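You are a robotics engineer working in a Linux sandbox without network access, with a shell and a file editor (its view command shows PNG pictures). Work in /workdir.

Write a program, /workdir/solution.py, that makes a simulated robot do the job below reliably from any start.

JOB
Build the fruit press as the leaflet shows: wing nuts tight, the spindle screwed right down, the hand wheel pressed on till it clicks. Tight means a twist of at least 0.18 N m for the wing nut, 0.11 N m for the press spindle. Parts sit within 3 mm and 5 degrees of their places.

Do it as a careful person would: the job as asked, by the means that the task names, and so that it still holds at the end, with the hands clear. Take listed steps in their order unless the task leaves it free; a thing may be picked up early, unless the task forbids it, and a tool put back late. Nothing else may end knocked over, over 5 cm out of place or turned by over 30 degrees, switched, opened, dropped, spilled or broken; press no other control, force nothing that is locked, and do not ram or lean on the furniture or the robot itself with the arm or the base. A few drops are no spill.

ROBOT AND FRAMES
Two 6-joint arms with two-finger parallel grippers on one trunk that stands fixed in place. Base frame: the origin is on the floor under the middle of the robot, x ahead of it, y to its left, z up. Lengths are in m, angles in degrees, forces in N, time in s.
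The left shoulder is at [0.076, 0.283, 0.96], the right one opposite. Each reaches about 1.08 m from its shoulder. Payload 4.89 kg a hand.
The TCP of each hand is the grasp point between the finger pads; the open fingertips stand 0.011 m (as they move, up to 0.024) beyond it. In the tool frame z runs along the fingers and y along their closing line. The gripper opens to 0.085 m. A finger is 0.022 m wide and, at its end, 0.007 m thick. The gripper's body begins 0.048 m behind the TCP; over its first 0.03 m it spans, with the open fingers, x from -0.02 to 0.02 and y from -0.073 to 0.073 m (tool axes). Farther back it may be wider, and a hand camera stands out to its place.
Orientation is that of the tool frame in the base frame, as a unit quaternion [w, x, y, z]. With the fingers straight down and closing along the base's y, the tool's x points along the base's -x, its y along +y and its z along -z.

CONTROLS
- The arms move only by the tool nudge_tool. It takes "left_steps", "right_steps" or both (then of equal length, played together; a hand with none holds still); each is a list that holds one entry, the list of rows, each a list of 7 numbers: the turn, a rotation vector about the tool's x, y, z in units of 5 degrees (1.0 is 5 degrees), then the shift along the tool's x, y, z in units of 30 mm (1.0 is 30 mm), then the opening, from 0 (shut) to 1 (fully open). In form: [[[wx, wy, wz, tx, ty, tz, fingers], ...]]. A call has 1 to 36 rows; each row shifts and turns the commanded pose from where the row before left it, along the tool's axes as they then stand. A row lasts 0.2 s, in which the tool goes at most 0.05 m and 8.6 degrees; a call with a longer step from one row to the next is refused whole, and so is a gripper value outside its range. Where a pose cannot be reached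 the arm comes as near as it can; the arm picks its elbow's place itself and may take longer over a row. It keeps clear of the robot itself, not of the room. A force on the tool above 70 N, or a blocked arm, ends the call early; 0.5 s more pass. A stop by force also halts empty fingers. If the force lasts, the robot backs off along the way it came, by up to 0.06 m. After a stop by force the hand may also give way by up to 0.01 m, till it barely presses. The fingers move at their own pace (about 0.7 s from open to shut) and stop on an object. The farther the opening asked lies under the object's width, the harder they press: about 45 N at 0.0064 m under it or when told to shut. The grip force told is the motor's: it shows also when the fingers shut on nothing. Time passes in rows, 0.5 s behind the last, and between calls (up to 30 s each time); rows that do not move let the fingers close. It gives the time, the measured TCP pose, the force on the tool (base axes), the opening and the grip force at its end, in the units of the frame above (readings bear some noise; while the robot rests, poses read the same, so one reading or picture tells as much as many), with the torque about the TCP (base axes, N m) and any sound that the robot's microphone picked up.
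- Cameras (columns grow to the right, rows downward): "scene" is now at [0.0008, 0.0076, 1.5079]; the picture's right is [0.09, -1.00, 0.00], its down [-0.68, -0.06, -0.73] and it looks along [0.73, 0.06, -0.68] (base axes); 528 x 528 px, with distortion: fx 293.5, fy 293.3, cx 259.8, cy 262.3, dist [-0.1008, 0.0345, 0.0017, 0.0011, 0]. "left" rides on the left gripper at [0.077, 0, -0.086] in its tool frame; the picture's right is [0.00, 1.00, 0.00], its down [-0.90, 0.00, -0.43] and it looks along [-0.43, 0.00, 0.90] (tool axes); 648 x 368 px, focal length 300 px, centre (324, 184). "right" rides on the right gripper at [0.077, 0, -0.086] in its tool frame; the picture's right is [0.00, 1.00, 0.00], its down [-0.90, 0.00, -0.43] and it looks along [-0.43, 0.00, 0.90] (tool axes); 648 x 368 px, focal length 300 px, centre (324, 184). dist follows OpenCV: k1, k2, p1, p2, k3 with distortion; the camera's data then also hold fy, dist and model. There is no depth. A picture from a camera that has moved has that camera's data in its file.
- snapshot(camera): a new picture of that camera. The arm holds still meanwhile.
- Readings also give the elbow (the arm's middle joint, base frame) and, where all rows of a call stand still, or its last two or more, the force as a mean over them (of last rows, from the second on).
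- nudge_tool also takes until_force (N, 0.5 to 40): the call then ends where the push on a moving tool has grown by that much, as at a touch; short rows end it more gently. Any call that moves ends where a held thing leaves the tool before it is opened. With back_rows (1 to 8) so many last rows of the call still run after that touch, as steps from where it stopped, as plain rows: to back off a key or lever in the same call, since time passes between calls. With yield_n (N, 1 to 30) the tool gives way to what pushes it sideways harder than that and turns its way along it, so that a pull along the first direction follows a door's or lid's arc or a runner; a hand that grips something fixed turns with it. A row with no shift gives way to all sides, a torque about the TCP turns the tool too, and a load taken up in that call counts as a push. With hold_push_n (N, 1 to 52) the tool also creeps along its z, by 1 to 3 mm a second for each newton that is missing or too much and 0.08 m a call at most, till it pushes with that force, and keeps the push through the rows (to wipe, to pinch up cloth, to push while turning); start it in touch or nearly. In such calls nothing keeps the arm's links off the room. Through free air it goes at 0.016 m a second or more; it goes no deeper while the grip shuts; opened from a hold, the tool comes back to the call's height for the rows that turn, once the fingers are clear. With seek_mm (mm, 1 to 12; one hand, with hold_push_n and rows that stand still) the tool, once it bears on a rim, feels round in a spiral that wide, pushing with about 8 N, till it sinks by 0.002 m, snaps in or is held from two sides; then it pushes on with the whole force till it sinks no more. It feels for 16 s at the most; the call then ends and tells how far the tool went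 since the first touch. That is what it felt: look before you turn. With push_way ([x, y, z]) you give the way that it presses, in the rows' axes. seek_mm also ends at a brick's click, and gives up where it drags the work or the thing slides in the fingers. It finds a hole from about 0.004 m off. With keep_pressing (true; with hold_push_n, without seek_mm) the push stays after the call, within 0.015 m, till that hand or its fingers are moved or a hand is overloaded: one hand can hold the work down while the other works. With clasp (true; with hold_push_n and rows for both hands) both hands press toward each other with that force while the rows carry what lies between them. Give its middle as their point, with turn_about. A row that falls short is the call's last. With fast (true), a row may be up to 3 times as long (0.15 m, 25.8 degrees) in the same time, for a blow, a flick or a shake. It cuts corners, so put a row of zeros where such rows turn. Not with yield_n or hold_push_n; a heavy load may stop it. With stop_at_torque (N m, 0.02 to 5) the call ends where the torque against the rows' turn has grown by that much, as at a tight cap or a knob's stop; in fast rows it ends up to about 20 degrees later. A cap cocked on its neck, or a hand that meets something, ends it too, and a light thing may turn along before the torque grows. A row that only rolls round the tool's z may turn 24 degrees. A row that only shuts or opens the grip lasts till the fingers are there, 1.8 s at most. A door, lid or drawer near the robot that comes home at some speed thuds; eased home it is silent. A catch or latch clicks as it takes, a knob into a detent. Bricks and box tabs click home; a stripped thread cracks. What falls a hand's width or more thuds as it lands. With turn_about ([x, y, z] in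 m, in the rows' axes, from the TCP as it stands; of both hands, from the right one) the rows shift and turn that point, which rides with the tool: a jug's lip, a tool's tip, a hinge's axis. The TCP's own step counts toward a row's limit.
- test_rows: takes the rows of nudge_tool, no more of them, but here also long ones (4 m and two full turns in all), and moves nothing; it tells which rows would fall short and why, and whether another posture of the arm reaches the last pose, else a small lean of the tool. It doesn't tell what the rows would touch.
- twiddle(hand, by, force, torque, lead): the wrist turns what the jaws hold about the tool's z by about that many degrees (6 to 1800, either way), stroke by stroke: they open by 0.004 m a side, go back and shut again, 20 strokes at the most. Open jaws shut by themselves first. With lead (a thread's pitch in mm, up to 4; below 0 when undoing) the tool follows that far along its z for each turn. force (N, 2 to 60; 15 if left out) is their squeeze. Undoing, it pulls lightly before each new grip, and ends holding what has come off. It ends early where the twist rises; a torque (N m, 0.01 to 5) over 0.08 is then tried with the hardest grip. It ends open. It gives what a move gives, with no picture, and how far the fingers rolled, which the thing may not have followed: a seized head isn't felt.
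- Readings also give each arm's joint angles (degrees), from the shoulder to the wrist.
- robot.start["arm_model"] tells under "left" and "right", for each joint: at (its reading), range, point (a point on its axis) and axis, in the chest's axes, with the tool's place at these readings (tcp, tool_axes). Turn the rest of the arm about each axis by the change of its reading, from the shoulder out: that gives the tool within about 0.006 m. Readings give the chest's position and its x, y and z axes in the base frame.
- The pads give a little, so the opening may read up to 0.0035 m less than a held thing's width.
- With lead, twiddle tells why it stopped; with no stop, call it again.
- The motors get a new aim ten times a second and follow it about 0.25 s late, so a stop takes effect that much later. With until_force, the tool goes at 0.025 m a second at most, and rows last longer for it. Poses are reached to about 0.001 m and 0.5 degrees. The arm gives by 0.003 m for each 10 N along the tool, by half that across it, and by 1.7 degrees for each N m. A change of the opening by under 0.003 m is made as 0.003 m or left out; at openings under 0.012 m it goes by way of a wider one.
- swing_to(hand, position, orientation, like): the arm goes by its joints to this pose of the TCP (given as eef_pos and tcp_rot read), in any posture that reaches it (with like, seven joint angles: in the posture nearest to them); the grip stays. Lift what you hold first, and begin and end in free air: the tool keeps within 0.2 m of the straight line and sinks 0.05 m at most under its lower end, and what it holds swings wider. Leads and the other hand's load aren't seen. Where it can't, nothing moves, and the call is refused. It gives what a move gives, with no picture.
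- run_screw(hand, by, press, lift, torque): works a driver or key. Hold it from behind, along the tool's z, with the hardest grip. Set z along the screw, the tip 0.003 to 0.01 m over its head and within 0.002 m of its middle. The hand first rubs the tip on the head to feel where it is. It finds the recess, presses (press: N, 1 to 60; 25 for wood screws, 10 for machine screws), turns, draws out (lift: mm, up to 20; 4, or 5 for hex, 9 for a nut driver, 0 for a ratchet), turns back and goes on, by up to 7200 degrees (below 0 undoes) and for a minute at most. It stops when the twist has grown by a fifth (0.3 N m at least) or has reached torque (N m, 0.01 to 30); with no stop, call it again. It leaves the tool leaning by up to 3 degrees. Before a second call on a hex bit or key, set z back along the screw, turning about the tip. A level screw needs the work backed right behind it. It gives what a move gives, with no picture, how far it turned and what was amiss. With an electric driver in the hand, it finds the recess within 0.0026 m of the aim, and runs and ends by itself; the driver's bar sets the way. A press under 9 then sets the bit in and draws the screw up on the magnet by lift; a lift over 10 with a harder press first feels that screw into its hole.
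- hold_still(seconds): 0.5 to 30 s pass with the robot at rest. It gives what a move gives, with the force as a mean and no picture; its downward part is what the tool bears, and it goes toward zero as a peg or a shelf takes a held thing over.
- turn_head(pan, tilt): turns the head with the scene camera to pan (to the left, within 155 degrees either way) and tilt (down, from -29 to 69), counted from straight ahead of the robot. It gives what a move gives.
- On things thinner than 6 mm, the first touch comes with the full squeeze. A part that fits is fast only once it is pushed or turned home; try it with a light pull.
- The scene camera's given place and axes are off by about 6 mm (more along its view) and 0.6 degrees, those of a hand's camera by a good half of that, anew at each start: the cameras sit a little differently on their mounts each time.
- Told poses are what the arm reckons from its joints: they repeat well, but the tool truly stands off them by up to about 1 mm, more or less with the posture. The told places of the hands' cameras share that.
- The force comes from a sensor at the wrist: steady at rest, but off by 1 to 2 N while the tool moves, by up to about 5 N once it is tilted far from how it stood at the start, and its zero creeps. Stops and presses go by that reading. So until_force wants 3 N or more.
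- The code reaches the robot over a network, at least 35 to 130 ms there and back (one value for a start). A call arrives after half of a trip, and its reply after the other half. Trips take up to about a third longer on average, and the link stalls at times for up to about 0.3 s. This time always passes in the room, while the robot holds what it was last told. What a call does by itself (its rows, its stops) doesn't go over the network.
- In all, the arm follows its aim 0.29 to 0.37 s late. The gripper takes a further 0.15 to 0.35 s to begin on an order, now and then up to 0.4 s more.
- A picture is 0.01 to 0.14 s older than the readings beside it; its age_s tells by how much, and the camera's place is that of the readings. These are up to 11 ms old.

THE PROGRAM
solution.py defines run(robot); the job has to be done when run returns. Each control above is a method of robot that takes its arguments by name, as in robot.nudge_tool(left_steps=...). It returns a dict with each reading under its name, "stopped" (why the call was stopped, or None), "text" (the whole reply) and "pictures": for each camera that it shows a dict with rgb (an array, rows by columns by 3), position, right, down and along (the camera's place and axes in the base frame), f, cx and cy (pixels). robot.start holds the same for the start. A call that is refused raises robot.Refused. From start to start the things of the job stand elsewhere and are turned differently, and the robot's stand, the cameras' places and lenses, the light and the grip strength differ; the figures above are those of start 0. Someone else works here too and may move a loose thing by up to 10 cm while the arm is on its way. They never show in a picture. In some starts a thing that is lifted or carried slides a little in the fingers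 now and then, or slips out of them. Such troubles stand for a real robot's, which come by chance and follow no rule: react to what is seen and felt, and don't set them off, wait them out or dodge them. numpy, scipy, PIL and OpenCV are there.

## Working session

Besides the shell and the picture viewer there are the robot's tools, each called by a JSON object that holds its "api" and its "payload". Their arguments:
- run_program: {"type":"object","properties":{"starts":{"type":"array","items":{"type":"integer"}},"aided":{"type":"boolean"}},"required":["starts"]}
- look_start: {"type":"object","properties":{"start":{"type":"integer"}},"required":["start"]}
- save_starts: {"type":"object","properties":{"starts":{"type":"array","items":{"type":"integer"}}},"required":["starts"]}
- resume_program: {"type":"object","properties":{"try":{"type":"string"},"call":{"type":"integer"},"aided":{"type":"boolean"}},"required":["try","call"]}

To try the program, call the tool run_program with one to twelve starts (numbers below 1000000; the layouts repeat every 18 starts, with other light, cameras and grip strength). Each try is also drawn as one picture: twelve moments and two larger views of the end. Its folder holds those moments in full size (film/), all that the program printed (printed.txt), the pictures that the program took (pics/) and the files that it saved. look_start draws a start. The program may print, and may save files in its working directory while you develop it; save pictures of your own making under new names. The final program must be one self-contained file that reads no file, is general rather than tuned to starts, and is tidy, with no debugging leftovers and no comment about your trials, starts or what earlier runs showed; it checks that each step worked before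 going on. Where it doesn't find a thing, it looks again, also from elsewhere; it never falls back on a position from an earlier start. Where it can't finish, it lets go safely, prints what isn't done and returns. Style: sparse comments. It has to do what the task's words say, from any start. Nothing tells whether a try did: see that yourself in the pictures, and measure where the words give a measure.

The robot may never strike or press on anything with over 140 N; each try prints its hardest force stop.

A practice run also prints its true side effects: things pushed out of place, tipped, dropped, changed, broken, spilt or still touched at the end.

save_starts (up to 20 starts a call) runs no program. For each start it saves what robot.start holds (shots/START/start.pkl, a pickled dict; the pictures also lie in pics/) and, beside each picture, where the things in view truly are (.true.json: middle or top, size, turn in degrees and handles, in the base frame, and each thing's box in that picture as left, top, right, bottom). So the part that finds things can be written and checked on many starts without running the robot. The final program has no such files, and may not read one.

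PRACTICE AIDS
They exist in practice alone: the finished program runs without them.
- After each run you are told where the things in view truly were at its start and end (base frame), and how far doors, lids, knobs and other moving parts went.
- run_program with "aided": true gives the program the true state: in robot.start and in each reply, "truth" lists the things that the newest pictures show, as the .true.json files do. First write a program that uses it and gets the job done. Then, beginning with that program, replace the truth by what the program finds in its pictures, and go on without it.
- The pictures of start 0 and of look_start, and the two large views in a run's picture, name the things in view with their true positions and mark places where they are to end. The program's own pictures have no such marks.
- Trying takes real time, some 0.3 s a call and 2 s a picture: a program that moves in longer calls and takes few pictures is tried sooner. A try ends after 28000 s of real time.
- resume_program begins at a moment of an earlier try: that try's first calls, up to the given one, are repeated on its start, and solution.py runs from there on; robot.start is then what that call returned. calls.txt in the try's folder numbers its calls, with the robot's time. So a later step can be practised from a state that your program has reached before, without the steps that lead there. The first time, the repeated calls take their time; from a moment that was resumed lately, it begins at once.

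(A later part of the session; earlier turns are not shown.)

```bash
cd /workdir && ls && ls src dev tmp runs && cat src/00_head.py src/10_solids.py src/20_vision.py
```

```text
dev
pics
runs
shots
solution.py
src
start0
tmp
dev:
data.py
env.py
lib0.py

runs:
002_start0
003_start0
004_start0
004_start1
004_start10
004_start11
004_start14
004_start16
004_start17
004_start2
004_start3
004_start4
004_start5
004_start7

src:
00_head.py
10_solids.py
20_vision.py

tmp:
a.png
b.png
ba.py
base.py
base2.py
c.png
cal_003_start0_left.npy
cal_003_start0_right.npy
cal_004_start0_left.npy
cal_004_start0_right.npy
d.png
e.png
m0.png
m1.png
mont.py
rect.py
t.py
v.py
import itertools

import cv2
import numpy as np
from scipy.spatial.transform import Rotation

X, Y, Z = np.eye(3)
MM = 0.001


def unit(v):
    v = np.asarray(v, float)
    return v / np.maximum(np.linalg.norm(v, axis=-1, keepdims=True), 1e-12)


def turn(axis, degrees):
    return Rotation.from_rotvec(unit(axis) * np.radians(degrees)).as_matrix()


def pose(p=(0, 0, 0), R=np.eye(3)):
    T = np.eye(4)
    T[:3, :3], T[:3, 3] = R, p
    return T


def inv(T):
    return pose(-T[:3, :3].T @ T[:3, 3], T[:3, :3].T)


def apply(T, points):
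    return np.asarray(points, float) @ T[:3, :3].T + T[:3, 3]


def shifted(T, by):
    return pose(T[:3, 3] + by, T[:3, :3])


def rotvec(R):
    return Rotation.from_matrix(R).as_rotvec()


def from_rotvec(w):
    return Rotation.from_rotvec(w).as_matrix()


def angle(a, b):
    return np.degrees(np.arccos(np.clip(unit(a) @ unit(b), -1, 1)))


def heading(v):
    return np.degrees(np.arctan2(v[1], v[0]))


def gap(A, B):
    return np.linalg.norm(A[:3, 3] - B[:3, 3])


def align(a, b):
    """The smallest rotation that takes direction a to direction b."""
    axis = np.cross(a, b)
    if np.linalg.norm(axis) < 1e-9:
        axis = np.cross(a, X if abs(a[0]) < 0.9 else Y)
    return turn(axis, angle(a, b))


# ---------------------------------------------------------------- solids and edge models

class Solids:
    """Boxes and hollow cylinders. A row: centre, axes, half sizes, bore radius (-1 for a box)."""

    def __init__(self, rows=()):
        self.rows = np.array(rows, float).reshape(-1, 16)
        self.c, self.half, self.bore = self.rows[:, :3], self.rows[:, 12:15], self.rows[:, 15]
        self.R = self.rows[:, 3:12].reshape(-1, 3, 3)
        self.radius = np.linalg.norm(self.half, axis=1)

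    def __add__(self, other):
        return Solids(np.vstack([self.rows, other.rows]))

    def moved(self, T):
        return Solids(np.c_[apply(T, self.c), (T[:3, :3] @ self.R).reshape(-1, 9), self.half, self.bore])

    def near(self, p, reach):
        return Solids(self.rows[self.distances(np.reshape(p, (1, 3)))[:, 0] < reach])

    def local(self, points):
        return (points[None] - self.c[:, None]) @ self.R

    def distances(self, points):
        q = np.abs(self.local(points))
        d = q - self.half[:, None]
        k = self.bore >= 0
        r = np.hypot(q[k, :, 0], q[k, :, 1])
        bore = self.bore[k, None]
        d[k, :, 0] = np.maximum(r - self.half[k, None, 0], np.where(bore > 0, bore - r, -1))
        d[k, :, 1] = -1
        return np.linalg.norm(np.maximum(d, 0), axis=2) + np.minimum(d.max(2), 0)

    def distance(self, points):
        return self.distances(points).min(0, initial=1.0)

    def hide(self, eye, points, slack=1.2 * MM):
        """Which of the points are hidden from the eye."""
        if not len(points) or not len(self.rows):
            return np.zeros(len(points), bool)
        rays = points - eye
        length = np.linalg.norm(rays, axis=1)
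        rays = rays / length[:, None]
        to = self.c - eye
        along = to @ rays.T
        close = (to ** 2).sum(1)[:, None] - along ** 2 < self.radius[:, None] ** 2
        i, j = np.nonzero(close & (along - self.radius[:, None] < length))
        o = np.einsum('nk,nkl->nl', -to[i], self.R[i])
        d = np.einsum('nk,nkl->nl', rays[j], self.R[i])
        d = np.where(np.abs(d) < 1e-9, 1e-9, d)
        half, bore = self.half[i] - 0.1 * MM, self.bore[i]
        a, b = (-half - o) / d, (half - o) / d
        enter = np.maximum(np.minimum(a, b).max(1), 0.01)
        leave = np.minimum(np.maximum(a, b).min(1), length[j] - slack)
        dd = (d[:, :2] ** 2).sum(1)
        mid = -(o[:, :2] * d[:, :2]).sum(1) / dd
        miss = (o[:, :2] ** 2).sum(1) - mid ** 2 * dd
        outer = np.where(bore >= 0, np.sqrt(np.maximum(half[:, 0] ** 2 - miss, 0) / dd), np.inf)
        inner = np.where(bore > 0, np.sqrt(np.maximum((bore + 0.1 * MM) ** 2 - miss, 0) / dd), 0)
        enter, leave = np.maximum(enter, mid - outer), np.minimum(leave, mid + outer)
        hit = (leave > enter) & ((enter < mid - inner) | (leave > mid + inner))
        return np.bincount(j[hit], minlength=len(points)) > 0


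class Shape:
    """A part's solids and the edges that pictures show of it; lengths are given in mm."""

    def __init__(self, step=2.5):
        self.step = step
        self.solids = Solids()
        self.edges = np.zeros((0, 9))
        self.outlines = []

    def _add(self, points, tangents, bright):
        rows = np.c_[points * MM, np.broadcast_to(tangents, points.shape), np.broadcast_to(bright, points.shape)]
        self.edges = np.vstack([self.edges, rows])
        return self

    def line(self, a, b, bright=(0, 0, 0)):
        a, b = np.array(a, float), np.array(b, float)
        length = np.linalg.norm(b - a)
        n = max(2, int(round(length / self.step)))
        margin = min(1.5 / length, 0.3)
        return self._add(a + np.linspace(margin, 1 - margin, n)[:, None] * (b - a), unit(b - a), bright)

    def path(self, corners):
        for a, b in zip(corners, corners[1:]):
            self.line(a, b)
        return self

    def circle(self, r, z, at=(0, 0), bright=0, arc=(0, 360)):
        n = max(12, int(np.radians(arc[1] - arc[0]) * r / self.step))
        a = np.radians(arc[0] + (np.arange(n) + 0.5) / n * (arc[1] - arc[0]))
        out = np.c_[np.cos(a), np.sin(a), 0 * a]
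        return self._add(out * r + [*at, z], np.cross(Z, out), out * bright)

    def box(self, lo, hi, R=np.eye(3), edges=True):
        lo, hi = np.array(lo, float), np.array(hi, float)
        self.solids += Solids([[*R @ (lo + hi) / 2 * MM, *R.ravel(), *np.abs(hi - lo) / 2 * MM, -1]])
        for a in itertools.product((0, 1), repeat=3) if edges else ():
            for k in np.nonzero(np.array(a) == 0)[0]:
                self.line(R @ np.where(a, hi, lo), R @ np.where(a + np.eye(3)[k], hi, lo))
        return self

    def cylinder(self, r, z0, z1, bore=0, at=(0, 0), R=np.eye(3), rims=True, sides=True):
        centre = R @ [*at, (z0 + z1) / 2] * MM
        self.solids += Solids([[*centre, *R.ravel(), r * MM, r * MM, (z1 - z0) / 2 * MM, bore * MM]])
        for z in (z0, z1) if rims else ():
            for radius in (r, bore) if bore else (r,):
                self.circle(radius, z, at)
        if sides:
            heights = np.linspace(z0 + 1.5, z1 - 1.5, max(2, int((z1 - z0) / self.step)))
            self.outlines.append((np.array(at) * MM, r * MM, heights * MM))
        return self

    def samples(self, eye):
        """Edge points, tangents and brighter sides as seen from an eye in the part's frame."""
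        rows = [self.edges]
        for at, r, heights in self.outlines:
            to = eye[:2] - at
            far = np.linalg.norm(to)
            for side in (-1, 1) if far > 1.3 * r else ():
                a = np.arctan2(to[1], to[0]) + side * np.arccos(r / far)
                row = np.array([at[0] + r * np.cos(a), at[1] + r * np.sin(a), 0, 0, 0, 1, 0, 0, 0])
                rows.append(row + heights[:, None] * np.eye(9)[2])
        rows = np.vstack(rows)
        return rows[~self.solids.hide(eye, rows[:, :3])]


def fingertip(width):
    """How far the fingertips stand beyond the TCP at this opening."""
    return np.sqrt(0.0575 ** 2 - (width / 2 - 0.0057) ** 2) - 0.033


def finger_solids(width):
    w, t = width / 2 / MM, fingertip(width) / MM
    s = Shape()
    for k in (-1, 1):
        s.box((-11, k * w, t - 38), (11, k * (w + 7.5), t), edges=False)
        s.box((-8, k * w, t - 38), (8, k * (w + 13), t - 12), edges=False)
        s.box((-20, k * (w + 1), t - 52), (20, k * (w + 15), t - 37), edges=False)
        s.box((-14, k * w, t - 62), (14, k * (w + 32), t - 37), edges=False)
    s.box((-20, -73, -95), (20, 73, t - 59), edges=False)
    return s.solids


# ---------------------------------------------------------------- pictures

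def sample(image, uv):
    uv = np.ascontiguousarray(uv, np.float32)
    return cv2.remap(image, uv, None, cv2.INTER_LINEAR, borderMode=cv2.BORDER_CONSTANT)


class Camera:
    """A hand camera; fix is its true pose relative to the told one."""

    def __init__(self):
        self.fix = np.eye(4)


class View:
    def __init__(self, picture, camera, tool, width):
        self.camera, self.tool, self.width = camera, tool, width
        axes = np.c_[picture['right'], picture['down'], picture['along']]
        self.told = pose(picture['position'], Rotation.from_matrix(axes).as_matrix())
        self.f, self.centre = picture['f'], np.array([picture['cx'], picture['cy']]) - 0.5
        self.rgb = cv2.GaussianBlur(picture['rgb'].astype(np.float32), (0, 0), 0.7)
        self.size = np.array(self.rgb.shape[1::-1])
        self.fingers = finger_solids(width).moved(tool)
        mix = np.array([[0.4, 0.45, 0.15], [0.8, -0.8, 0], [0.3, 0.3, -0.6]], np.float32)
        channels = self.rgb @ mix.T
        channels[..., 1:] = cv2.GaussianBlur(channels[..., 1:], (0, 0), 0.7)
        level = np.sqrt(cv2.GaussianBlur(channels[..., 0], (0, 0), 4) + 15)[..., None]
        gx, gy = cv2.Scharr(channels, -1, 1, 0) / level, cv2.Scharr(channels, -1, 0, 1) / level
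        grain = np.percentile(np.sqrt((gx ** 2 + gy ** 2).sum(2)), 25)
        self.gx, self.gy = gx / (grain + 1), gy / (grain + 1)

    @property
    def T(self):
        return self.told @ self.camera.fix

    def project(self, points):
        q = apply(inv(self.T), points)
        return q[..., :2] / np.maximum(q[..., 2:], 1e-3) * self.f + self.centre

    def inside(self, uv, margin=4):
        return ((uv > margin) & (uv < self.size - 1 - margin)).all(-1)

    def sees(self, points, clutter):
        seen = self.inside(self.project(points))
        seen[seen] = ~(self.fingers + clutter).hide(self.T[:3, 3], points[seen])
        return seen

    def colours(self, points):
        return sample(self.rgb, self.project(points)[None])[0]

    def probe(self, shape, T, reach, clutter):
        """For each visible edge point of the part: the edge strength along its normal."""
        C = self.T
        rows = shape.samples(apply(inv(T), C[:3, 3]))
        rows = rows[self.sees(apply(T, rows[:, :3]), clutter)]
        points = apply(T, rows[:, :3])
        uv = self.project(points)
        tangent = self.project(points + rows[:, 3:6] @ T[:3, :3].T * MM) - uv
        keep = np.linalg.norm(tangent, axis=1) > 0.25 * self.f * MM / np.linalg.norm(points - C[:3, 3], axis=1)
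        rows, points, uv, tangent = rows[keep], points[keep], uv[keep], unit(tangent[keep])
        if len(rows) < 3:
            return None
        normal = tangent[:, ::-1] * [-1, 1]
        bright = np.sign(((self.project(points + rows[:, 6:] @ T[:3, :3].T * MM) - uv) * normal).sum(1))
        bright *= np.abs(rows[:, 6:]).sum(1) > 0
        offsets = np.arange(-reach, reach + 0.1, 0.5 if reach < 5 else 1)
        grid = uv[:, None] + offsets[:, None] * normal[:, None]
        gx, gy = (sum(sample(g, grid + k * tangent[:, None]) for k in (-1.2, 0, 1.2)) / 3
                  for g in (self.gx, self.gy))
        across = gx * normal[:, None, :1] + gy * normal[:, None, 1:]
        along = gx * tangent[:, None, :1] + gy * tangent[:, None, 1:]
        strength = np.sqrt(np.maximum((across ** 2).sum(2) - 2 * (along ** 2).sum(2), 0))
        strength *= across[..., 0] * bright[:, None] >= 0
        return points, normal, offsets, strength

    def match(self, shape, T, reach, clutter):
        """Edge points, their normals, the offsets to the picture's edges in px, and the trust in those."""
        found = self.probe(shape, T, reach, clutter)
        if found is None:
            return None
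        points, normal, offsets, s = found
        peak = (s[:, 1:-1] > s[:, :-2]) & (s[:, 1:-1] >= s[:, 2:])
        trust = peak * s[:, 1:-1] ** 2 / (s[:, 1:-1] ** 2 + 9)
        k = (trust * s[:, 1:-1] ** 0.3 * np.exp(-(offsets[1:-1] / reach) ** 2 * 1.5)).argmax(1)
        i = np.arange(len(k))
        a, b, c = s[i, k], s[i, k + 1], s[i, k + 2]
        fine = np.clip(0.5 * (c - a) / np.maximum(2 * b - a - c, 1e-6), -0.5, 0.5)
        return points, normal, offsets[k + 1] + fine * (offsets[1] - offsets[0]), trust[i, k]

    def slopes(self, points, normal):
        """The shift of points along the picture's normals (px) for each metre that they move."""
        C = self.T
        q = apply(inv(C), points)
        g = np.c_[normal, -(normal * q[:, :2]).sum(1) / q[:, 2]] * self.f / q[:, 2:]
        return g @ C[:3, :3].T


class Fit:
    """A fitted pose with its score (the share of edge points that lie on edges in the pictures)."""

    def __init__(self, T, score=0.0, count=0, spread=np.ones(6)):
        self.T, self.score, self.count, self.spread = T, score, count, spread


def fit(shape, T0, views, sigma, clutter=Solids(), reaches=(5, 3, 2, 2), axes=np.eye(3), camera=None):
    """Fit a part's pose to the views. sigma: how far it may be off, in mm and degrees along the axes.
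    With a camera, that camera's mounting is fitted as well."""
    sigma = np.r_[np.array(sigma[:3]) * MM, np.radians(sigma[3:])]
    if camera:
        sigma = np.r_[sigma, [3 * MM] * 3, np.radians([0.35] * 3)]
    x = np.zeros(len(sigma))
    if camera:
        x[6:] = np.r_[camera.fix[:3, 3], rotvec(camera.fix[:3, :3])]
    T = T0
    for reach in reaches:
        J, r, trust = [], [], []
        for view in views:
            found = view.match(shape, T, reach, clutter)
            if found is None:
                continue
            points, normal, offset, weight = found
            g = view.slopes(points, normal)
            columns = [g @ axes, np.cross(points - T[:3, 3], g) @ axes]
            if camera:
                C = view.T
                columns += [-g @ C[:3, :3], -np.cross(points - C[:3, 3], g) @ C[:3, :3]]
            J.append(np.hstack(columns))
            r.append(offset)
            trust.append(weight)
        if not J:
            return Fit(T)
        J, r, trust = np.vstack(J), np.concatenate(r), np.concatenate(trust)
        step = np.zeros(len(x))
        for scale in np.geomspace(reach, max(0.5, reach / 6), 6):
            w = trust / (1 + ((r - J @ step) / scale) ** 2) ** 2
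            H = J.T @ (J * w[:, None]) + np.diag(sigma ** -2.0)
            step = np.linalg.solve(H, J.T @ (w * r) - x / sigma ** 2)
        x += step
        T = pose(T0[:3, 3] + axes @ x[:3], from_rotvec(axes @ x[3:6]) @ T0[:3, :3])
        if camera:
            camera.fix = pose(x[6:9], from_rotvec(x[9:]))
    score = (trust * np.exp(-((r - J @ step) / 1.0) ** 2)).mean()
    return Fit(T, score, len(r), np.sqrt(np.diag(np.linalg.inv(H)))[:6])
```

```bash
cd /workdir && cat dev/lib0.py dev/data.py dev/env.py tmp/base.py tmp/v.py tmp/rect.py
```

```text
import numpy as np, cv2, pickle, time
from scipy.spatial.transform import Rotation as Rot
np.set_printoptions(precision=4, suppress=True, linewidth=160)
DOWN = np.diag([-1.0, 1.0, -1.0])
CAM_P = np.array([0.077, 0, -0.086])
def rz(a): return Rot.from_euler('z', a, degrees=True).as_matrix()
def ry(a): return Rot.from_euler('y', a, degrees=True).as_matrix()
def rx(a): return Rot.from_euler('x', a, degrees=True).as_matrix()
def q2m(q): return Rot.from_quat([q[1], q[2], q[3], q[0]]).as_matrix()
class Arm:
    def __init__(s, robot, side):
        s.r=robot; s.side=side; s.read(robot.start); s.g=min(1,s.width/0.085)
    def read(s, o):
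        s.o=o; s.p=np.array(o[s.side+'_eef_pos']); s.R=q2m(o[s.side+'_tcp_rot']); s.width=o[s.side+'_width']
        s.F=np.array(o[s.side+'_contact_force']); s.T=np.array(o[s.side+'_wrist_torque']); s.q=o[s.side+'_joint angles']
    def rows(s,p,R,g=None,step=0.04,turn=8,n=None):
        if g is None: g=s.g
        w=Rot.from_matrix(s.R.T@R).as_rotvec()
        if n is None: n=max(1,int(np.ceil(max(np.linalg.norm(p-s.p)/step,np.degrees(np.linalg.norm(w))/turn))))
        out=[];Rc=s.R.copy()
        for i in range(n):
            out.append([*(np.degrees(w/n)/5),*(Rc.T@(p-s.p)/n/0.03),g]); Rc=Rc@Rot.from_rotvec(w/n).as_matrix()
        return [[float(v) for v in r] for r in out]
    def run(s,rows,**k):
        for i in range(0,len(rows),36):
            o=s.r.nudge_tool(**{s.side+'_steps':[rows[i:i+36]]},**k); s.read(o)
            if o['stopped']: print('STOP',o['stopped']); break
        s.g=rows[-1][6]
        return o
    def go(s,p,R=None,g=None,step=0.04,turn=8,n=None,**k):
        p=np.array(p,float); R=s.R if R is None else R
        o=s.run(s.rows(p,R,g,step,turn,n),**k)
        print(s.side,'go',p,'err mm',(s.p-p)*1000,'rot',np.degrees(Rot.from_matrix(R.T@s.R).magnitude()).round(2),'q',s.q,'F',s.F,'w',s.width,'t',o['time'])
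        return o
    def snap(s):
        return s.r.snapshot(camera=s.side)
MIR=np.diag([1.,-1.,1.])
def ik(side,p,R):
    if side=='right': p=MIR@p; R=MIR@R@MIR
    z=R[:,2]; d=p-0.242*z-np.array([0.06,0.42,0.96])
    a=np.arctan2(d[1],d[0])+np.arcsin(min(1,0.134/np.hypot(d[0],d[1])))
    u=np.array([np.cos(a),np.sin(a),0]); n=np.array([-u[1],u[0],0])
    w=np.cross(z,n); w/=np.linalg.norm(w)
    e=d-0.1*w; r,h=e@u,e[2]; D=np.hypot(r,h); l1,l2=0.425,0.392
    c=(D*D-l1*l1-l2*l2)/(2*l1*l2)
    q4=np.arccos(np.clip(c,-1,1)); q2=np.arctan2(r,h)-np.arctan2(l2*np.sin(q4),l1+l2*np.cos(q4))
    q5=q2+q4+np.pi/2-np.arctan2(w@u,w[2]); q6=np.arccos(-z@n)
    q7=np.arctan2(-(R[:,1]@w),-(R[:,0]@w))
    return np.degrees([-a,q2,q4,q5,q6,q7]), l1+l2-D
CAM_R=np.array([[0,1,0],[-0.9035,0,-0.4286],[-0.4286,0,0.9035]]).T
def tool_R(yaw,tilt=0,toward=0):
    # yaw about vertical, then lean so that the fingers point toward azimuth 'toward'
    ax=np.array([np.sin(np.radians(toward)),-np.cos(np.radians(toward)),0])
    return Rot.from_rotvec(ax*np.radians(tilt)).as_matrix()@rz(yaw)@DOWN
def look(target,dist,R,up=0.0):
    ray=CAM_R@np.array([0,-up,1.]); ray/=np.linalg.norm(ray)
    return np.array(target)-R@(ray*dist+CAM_P)
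def safe_go(A,p,R,g=None,zsafe=1.03):
    q,m=ik(A.side,p,R)
    if m<0.002 or abs(q[5])>174:
        print('skip',p,q,m); return False
    # choose the way round that keeps the last joint in range
    q0,_=ik(A.side,A.p,A.R)
    if abs(q[5]-q0[5])>150:
        Rm=tool_R(0)
        a=-q0[0] if A.side=='left' else q0[0]
        mid=(q[5]+q0[5])/2
        Rm=A.R@rz((mid-q0[5])*(-1 if A.side=='left' else 1))
        if abs(ik(A.side,A.p,Rm)[0][5]-mid)>5: Rm=A.R@rz(-(mid-q0[5])*(-1 if A.side=='left' else 1))
        A.go(A.p,Rm)
    A.go(p,R,g); return True
import json,glob,os,pickle,cv2,numpy as np
def load_pic(png):
    d=json.load(open(png[:-4]+'.json'))
    for k in('position','right','down','along','dist'):
        if k in d: d[k]=np.array(d[k],float)
    d['rgb']=cv2.imread(png)[...,::-1].copy(); d['file']=png
    return d
def pics(run,cam):
    return [load_pic(p) for p in sorted(glob.glob(f'/workdir/runs/{run}/pics/*_{cam}.png'))]
def truth(s):
    return json.load(open(f'/workdir/shots/{s%18}/pics/000_scene.true.json'))['things']
import sys,glob,time
sys.path.insert(0,'/workdir/dev')
from data import *
for _f in sorted(glob.glob('/workdir/src/*.py')):
    exec(compile(open(_f).read(),_f,'exec'),globals())
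np.set_printoptions(precision=4,suppress=True,linewidth=170)
_DOWN=np.diag([-1.,1.,-1.])
def mount_of(run,side):
    p=load_pic(f'/workdir/runs/{run}/pics/000_{side}.png'); s=int(run.split('start')[1])
    try:
        d=pickle.load(open(f'/workdir/shots/{s}/start.pkl','rb')); q=d[side+'_tcp_rot']
        tool=pose(d[side+'_eef_pos'],Rotation.from_quat([*q[1:],q[0]]).as_matrix())
        return inv(tool)@pose(p['position'],np.c_[p['right'],p['down'],p['along']])
    except FileNotFoundError:
        return pose([0.077,0,-0.086],np.array([[0,1,0],[-0.9035,0,-0.4286],[-0.4286,0,0.9035]]).T)
def views_of(run,side,cam=None,width=0.0853):
    cam=cam or Camera(); M=mount_of(run,side); out=[]
    for p in pics(run,side):
        C=pose(p['position'],np.c_[p['right'],p['down'],p['along']])
        v=View(p,cam,C@inv(M),width); v.file=p['file']; v.raw=p['rgb']; out.append(v)
    return out
def draw(view,items,scale=3,clutter=None,crop=None,gain=1.0):
    im=cv2.resize(np.clip(view.raw*gain,0,255).astype('u1'),None,fx=scale,fy=scale,interpolation=cv2.INTER_CUBIC)
    cols=[(255,255,0),(0,255,255),(255,0,255),(255,60,60),(60,60,255),(0,255,0)]
    for k,(shape,T) in enumerate(items):
        rows=shape.samples(apply(inv(T),view.T[:3,3])); pts=apply(T,rows[:,:3])
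        pts=pts[view.sees(pts,clutter or Solids())]
        for u in (view.project(pts)+0.5)*scale-0.5:
            cv2.circle(im,(int(u[0]*16),int(u[1]*16)),12,cols[k%6],-1,cv2.LINE_AA,4)
    if crop is not None:
        c=(view.project(np.array(crop[0],float))*scale).astype(int); h=int(crop[1]*scale)
        im=cv2.copyMakeBorder(im,h,h,h,h,0); c=np.clip(c,0,view.size*scale).astype(int)
        im=im[c[1]:c[1]+2*h,c[0]:c[0]+2*h]
    return np.ascontiguousarray(im[::-1,::-1])
def save(ims,cols=2,name='/workdir/tmp/a.png'):
    ims=list(ims)
    h=max(i.shape[0] for i in ims);w=max(i.shape[1] for i in ims)
    ims=[cv2.copyMakeBorder(i,0,h-i.shape[0],0,w-i.shape[1],0) for i in ims]
    while len(ims)%cols: ims.append(np.zeros_like(ims[0]))
    cv2.imwrite(name,np.vstack([np.hstack(ims[i:i+cols]) for i in range(0,len(ims),cols)])[...,::-1])
def learn(make,params,T,views,free=None,sigma=(5,5,5,1,1,5),reaches=(3,2,2,1.5),clutter=None,camera=None):
    """joint fit of shape parameters (mm) and pose"""
    params=dict(params); free=free or list(params); clutter=clutter or Solids(); p0=dict(params)
    for reach in reaches:
        S=make(**params); T=fit(S,T,views,sigma,clutter,(reach,),camera=camera).T
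        hide=Solids.hide
        def allrows(sh,eye):
            Solids.hide=lambda s,e,p,slack=0:np.zeros(len(p),bool)
            r=sh.samples(eye); Solids.hide=hide; return r
        D=[make(**{**params,k:params[k]+0.002}) for k in free]
        J=[];R=[];W=[]
        for v in views:
            m=v.match(S,T,reach,clutter)
            if m is None: continue
            pts,n,off,w=m; g=v.slopes(pts,n); eye=apply(inv(T),v.T[:3,3])
            A=apply(T,allrows(S,eye)[:,:3])
            from scipy.spatial import cKDTree
            idx=cKDTree(A).query(pts)[1]
            cols=[]
            for d in D:
                B=apply(T,allrows(d,eye)[:,:3])
                cols.append(((B[idx]-A[idx])*g).sum(1)/0.002 if len(B)==len(A) else np.zeros(len(pts)))
            C=v.T
            extra=[-g@C[:3,:3]*MM,-np.cross(pts-C[:3,3],g)@C[:3,:3]*np.radians(1)] if camera else []
            J.append(np.c_[np.array(cols).T,g*MM,np.cross(pts-T[:3,3],g)*np.radians(1),*extra]);R.append(off);W.append(w)
        J=np.vstack(J);R=np.concatenate(R);W=np.concatenate(W)
        pr=np.r_[np.full(len(free),1/4.),1/np.array(sigma,float)**2,[1/9]*3*bool(camera),[1/.12]*3*bool(camera)]; st=np.zeros(J.shape[1])
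        for sc in np.geomspace(reach,0.5,6):
            w=W/(1+((R-J@st)/sc)**2)**2; st=np.linalg.solve(J.T@(J*w[:,None])+np.diag(pr),J.T@(w*R))
        for k,d in zip(free,st): params[k]+=d
        n=len(free); T=pose(T[:3,3]+st[n:n+3]*MM,from_rotvec(np.radians(st[n+3:n+6]))@T[:3,:3])
        if camera: camera.fix=camera.fix@pose(st[n+6:n+9]*MM,from_rotvec(np.radians(st[n+9:])))
    f=fit(make(**params),T,views,sigma,clutter,(2,))
    return {k:round(float(v),2) for k,v in params.items()},f
def show(T): return f'{T[:3,3]*1000} yaw {heading(T[:3,0]):.2f} tilt {angle(T[:3,2],Z):.2f}'
exec(open('dev/env.py').read())
def make(a0=55.,a1=58.,a2=70.,a3=73.,hw=17.5,ri=89.,ro=92.,zr=52.,zl=52.,rod=110.,rr=5.,lw=15.,ll=124.,top=57.5):
    s=Shape(3)
    for k in range(10):
        R=turn(Z,36*k); t=np.tan(np.radians(18))
        s.line(R@[a0,-16,top],R@[a0,16,top],R@X); s.line(R@[a1,-15,top],R@[a1,15,top],-R@X)
        s.line(R@[a2,-15,top],R@[a2,15,top],R@X); s.line(R@[a3,-21,top],R@[a3,21,top],-R@X)
        for j in(-1,1): s.line(R@[60,j*hw,top],R@[68,j*hw,top],j*R@Y)
    s.circle(ri,zr,bright=1,arc=(-170,170))
    for a in((-170,-102),(-78,78),(102,170)): s.circle(ro,zr,arc=a)
    s.cylinder(91.5,32,51,rims=False,sides=False); s.cylinder(74,32,56,rims=False,sides=False)
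    for k in(-1,1):
        s.cylinder(rr,52,170,at=(0,k*rod),rims=False)
        s.path([(-lw,k*93,zl),(-lw,k*ll,zl),(lw,k*ll,zl),(lw,k*93,zl)])
    return s
import inspect
P0={k:v.default for k,v in inspect.signature(make).parameters.items()}
if __name__=='__main__':
  for run,side,sl in[('003_start0','left',slice(1,8)),('004_start0','left',slice(1,6)),('004_start0','right',slice(1,6))]:
    V=views_of(run,side)[sl]; x=np.load(f'tmp/cal_{run}_{side}.npy'); cam=V[0].camera; cam.fix=pose(x[:3],from_rotvec(x[3:]))
    T=pose([0.8495,0.062,0.74],turn(Z,-1))
    t=time.time(); f=fit(make(),T,V,(5,5,5,.01,.01,3),camera=cam); print(show(f.T),f.score,f.count,time.time()-t)
    p,f=learn(make,P0,f.T,V,[k for k in P0 if k!='top'],sigma=(5,5,5,.01,.01,3),camera=cam); print(p,show(f.T),f.score,cam.fix[:3,3]*1000,np.degrees(rotvec(cam.fix[:3,:3])))
  save([draw(v,[(make(**p),f.T)],3,crop=([0.85,0.06,0.79],150),gain=1.5) for v in V[:4]])
import sys,cv2,numpy as np
# v.py out scale cols files...
out,sc,cols=sys.argv[1],float(sys.argv[2]),int(sys.argv[3])
ims=[]
for f in sys.argv[4:]:
    im=cv2.imread(f)
    if ('left' in f or 'right' in f) and 'raw' not in out: im=im[::-1,::-1]
    im=cv2.resize(im,None,fx=sc,fy=sc,interpolation=cv2.INTER_CUBIC if sc>1 else cv2.INTER_AREA)
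    cv2.putText(im,f.split('/')[-1][:-4],(3,14),0,0.5,(0,255,255),1)
    ims.append(im)
h=max(i.shape[0] for i in ims);w=max(i.shape[1] for i in ims)
ims=[cv2.copyMakeBorder(i,0,h-i.shape[0],0,w-i.shape[1],0) for i in ims]
while len(ims)%cols: ims.append(np.zeros_like(ims[0]))
cv2.imwrite(out,np.vstack([np.hstack(ims[i:i+cols]) for i in range(0,len(ims),cols)]))
import sys; sys.path.insert(0,'dev')
from data import *
from scipy.spatial.transform import Rotation as Rot
def cam(p,x):
    R=np.c_[p['right'],p['down'],p['along']]; return p['position']+R@x[:3],R@Rot.from_rotvec(x[3:]).as_matrix()
def rect(p,x,o,ex,ey,n,res):
    c,R=cam(p,x); u,v=np.meshgrid((np.arange(n[0])-n[0]/2)*res,(np.arange(n[1])-n[1]/2)*res)
    X=(np.array(o)+u[...,None]*np.array(ex)+v[...,None]*np.array(ey)-c)@R
    mx=(X[...,0]/X[...,2]*299.9+323.5).astype('f4'); my=(X[...,1]/X[...,2]*299.9+183.5).astype('f4')
    return cv2.remap(p['rgb'],mx,my,cv2.INTER_CUBIC)
def grid(im,res,step=0.01):
    h,w=im.shape[:2]; im=im.copy()
    for k in range(-30,31):
        a=int(round(w/2+k*step/res)); b=int(round(h/2+k*step/res))
        for j in range(-30,31):
            cv2.circle(im,(a,int(round(h/2+j*step/res))),1,(255,255,0) if k%5 or j%5 else (255,0,255),-1)
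    return im
if __name__=='__main__':
    P=pics('003_start0','left')[1:8]; x=np.load('tmp/cal_003_start0_left.npy')
    for z in np.arange(0.784,0.806,0.002):
        S=np.array([rect(p,x,[0.854,0.062,z],[0,-1,0],[-1,0,0],(300,300),0.0005).mean(2) for p in P])
        m=S.mean(0); yy,xx=np.mgrid[:300,:300]; k=(np.hypot(xx-150,yy-150)>100)&(np.hypot(xx-150,yy-150)<150)
        print(round(z,3),m[k].std())
    z=float(sys.argv[1])
    S=np.median([rect(p,x,[0.854,0.062,z],[0,-1,0],[-1,0,0],(1400,1300),0.0002) for p in P],0)
    cv2.imwrite('tmp/a.png',grid(np.clip(S*1.6,0,255).astype('u1'),0.0002)[...,::-1])
```

View /workdir/start0/pics/000_scene.png

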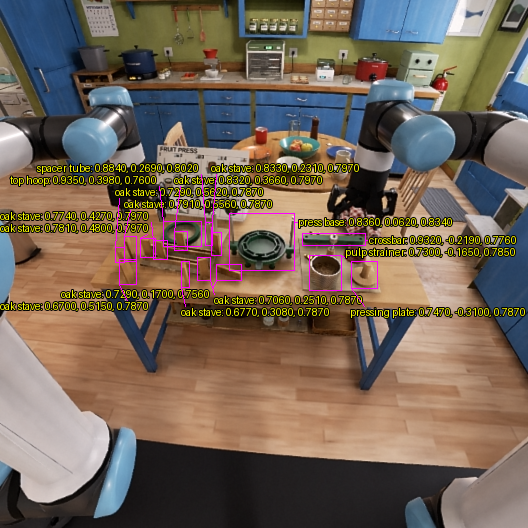

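```bash
cd /workdir && ls runs/002_start0 runs/002_start0/pics runs/003_start0/pics | tr '\n' ' '; cat shots/0/pics/000_scene.true.json | head -c 2500
```

```text
runs/002_start0: calls.txt film film.png pics printed.txt solution.py  runs/002_start0/pics: 000_left.json 000_left.png 000_right.json 000_right.png 000_scene.json 000_scene.png 002_left.json 002_left.png 004_left.json 004_left.png 007_left.json 007_left.png 009_left.json 009_left.png 011_left.json 011_left.png 014_left.json 014_left.png 017_right.json 017_right.png 020_right.json 020_right.png 023_right.json 023_right.png 026_right.json 026_right.png 028_right.json 028_right.png  runs/003_start0/pics: 000_left.json 000_left.png 000_right.json 000_right.png 000_scene.json 000_scene.png 002_scene.json 002_scene.png 004_scene.json 004_scene.png 009_left.json 009_left.png 011_left.json 011_left.png 013_left.json 013_left.png 016_left.json 016_left.png 018_left.json 018_left.png 022_left.json 022_left.png 025_left.json 025_left.png 029_right.json 029_right.png 031_right.json 031_right.png 033_right.json 033_right.png 036_right.json 036_right.png 040_right.json 040_right.png 044_right.json 044_right.png 048_right.json 048_right.png 050_right.json 050_right.png 054_right.json 054_right.png 057_right.json 057_right.png 061_right.json 061_right.png 063_right.json 063_right.png 067_right.json 067_right.png 069_right.json 069_right.png 071_right.json 071_right.png 076_right.json 076_right.png 079_right.json 079_right.png 081_right.json 081_right.png 083_left.json 083_left.png 085_right.json 085_right.png 086_left.json 086_left.png 088_right.json 088_right.png 089_left.json 089_left.png 090_scene.json 090_scene.png {"time_s": 0.0, "things": [{"name": "press base", "centre": [0.836, 0.062, 0.834], "size": [0.248, 0.211, 0.187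], "yaw": -91.0, "tilt": 0, "foot_top_z": [0.74, 0.927], "box": [229, 213, 294, 270]}, {"name": "oak stave", "centre": [0.781, 0.48, 0.797], "size": [0.033, 0.01, 0.095], "yaw": -97.0, "tilt": 0, "foot_top_z": [0.75, 0.845], "box": [140, 238, 155, 257]}, {"name": "oak stave", "centre": [0.774, 0.427, 0.797], "size": [0.033, 0.01, 0.095], "yaw": -97.0, "tilt": 0, "foot_top_z": [0.75, 0.845], "box": [153, 240, 167, 259]}, {"name": "oak stave", "centre": [0.791, 0.556, 0.787], "size": [0.033, 0.01, 0.095], "yaw": -167.0, "tilt": 0, "foot_top_z": [0.74, 0.835], "box": [124, 236, 136, 261]}, {"name": "oak stave", "centre": [0.729, 0.17, 0.756], "size": [0.033, 0.01, 0.095], "yaw": -110.0, "tilt": 90, "foot_top_z": [0.74, 0.773], "box": [216, 264, 241, 280]}, {"name": "oak stave", "centre": [0.706, 0.251, 0.787], "size": [0.033, 0.01, 0.095], "yaw": -67.0, "tilt": 0, "foot_top_z": [0.74, 0.835], "box": [197, 257, 210, 280]}, {"name": "oak stave", "centre": [0.67, 0.515, 0.787], "size": [0.033, 0.01, 0.095], "yaw": 159.0, "tilt": 0, "foot_top_z": [0.74, 0.835], "box": [119, 259, 136, 284]}, {"name": "oak stave", "centre": [0.729, 0.562, 0.787], "size": [0.033, 0.01, 0.095], "yaw": 48.0, "tilt": 0, "foot_top_z": [0.74, 0.835], "box": [115, 247, 124, 262]}, {"name": "oak stave", "centre": [0.832, 0.366, 0.797], "size": [0.033, 0.01, 0.095], "yaw": -97.0, "tilt": 0, "foot_top_z": [0.75, 0.845], "box": [174, 231, 187, 250]}, {"name": "oak stave", "centre": [0.677, 0.308, 0.787], "size": [0.033, 0.01, 0.095], "yaw": 12.0, "tilt": 0, "foot_top_z": [0.74, 0.835], "box": [181, 261, 189, 287]}, {"name": "oak stave", "centre": [0.833, 0.231, 0.797], "size": [0.033, 0.01, 0.095], "yaw": -121.0, "tilt": 0, "foot_top_z": [0.75, 0.845], "box": [211, 232, 221, 255]}, {"name": "pulp strainer",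 "centre": [0.73, -0.165, 0.785], "size": [0.102, 0.102, 0.07], "yaw": 54.0, "tilt": 0, "foot_top_z": [0.75, 0.82], "box": [309, 255, 341, 290]}, {"name": "top hoop", "centre": [0.935, 0.398, 0.76], "size": [0.152, 0.152, 0.02], "yaw": -97.0, "tilt": 0, "foot_top_z": [0.75, 0.77], "box": [163, 221, 201, 246]}, {"name": "pressing plate", "centre": [0.747, -0.31, 0.787], "size": [0.092, 0.092, 0.074], "yaw": -175.0, "tilt": 0, "foot_top_z": [0.75, 0.824], "box": [351, 261, 377, 288]}, {"name": "crossbar", "centre": [0.932, -0.219, 0.776], "size": [0.248, 0.032, 0.028], "yaw": -88.0, 
```

```bash
cd /workdir && python3 tmp/v.py tmp/a.png 1 3 runs/003_start0/pics/0{29,31,33,36,40,44,48,50,54,57,61,63,67,69,71}_right.png && python3 tmp/v.py tmp/b.png 1.5 2 runs/002_start0/pics/0{02,04,07,09,11,14}_left.png
```

```text
(no output)
```

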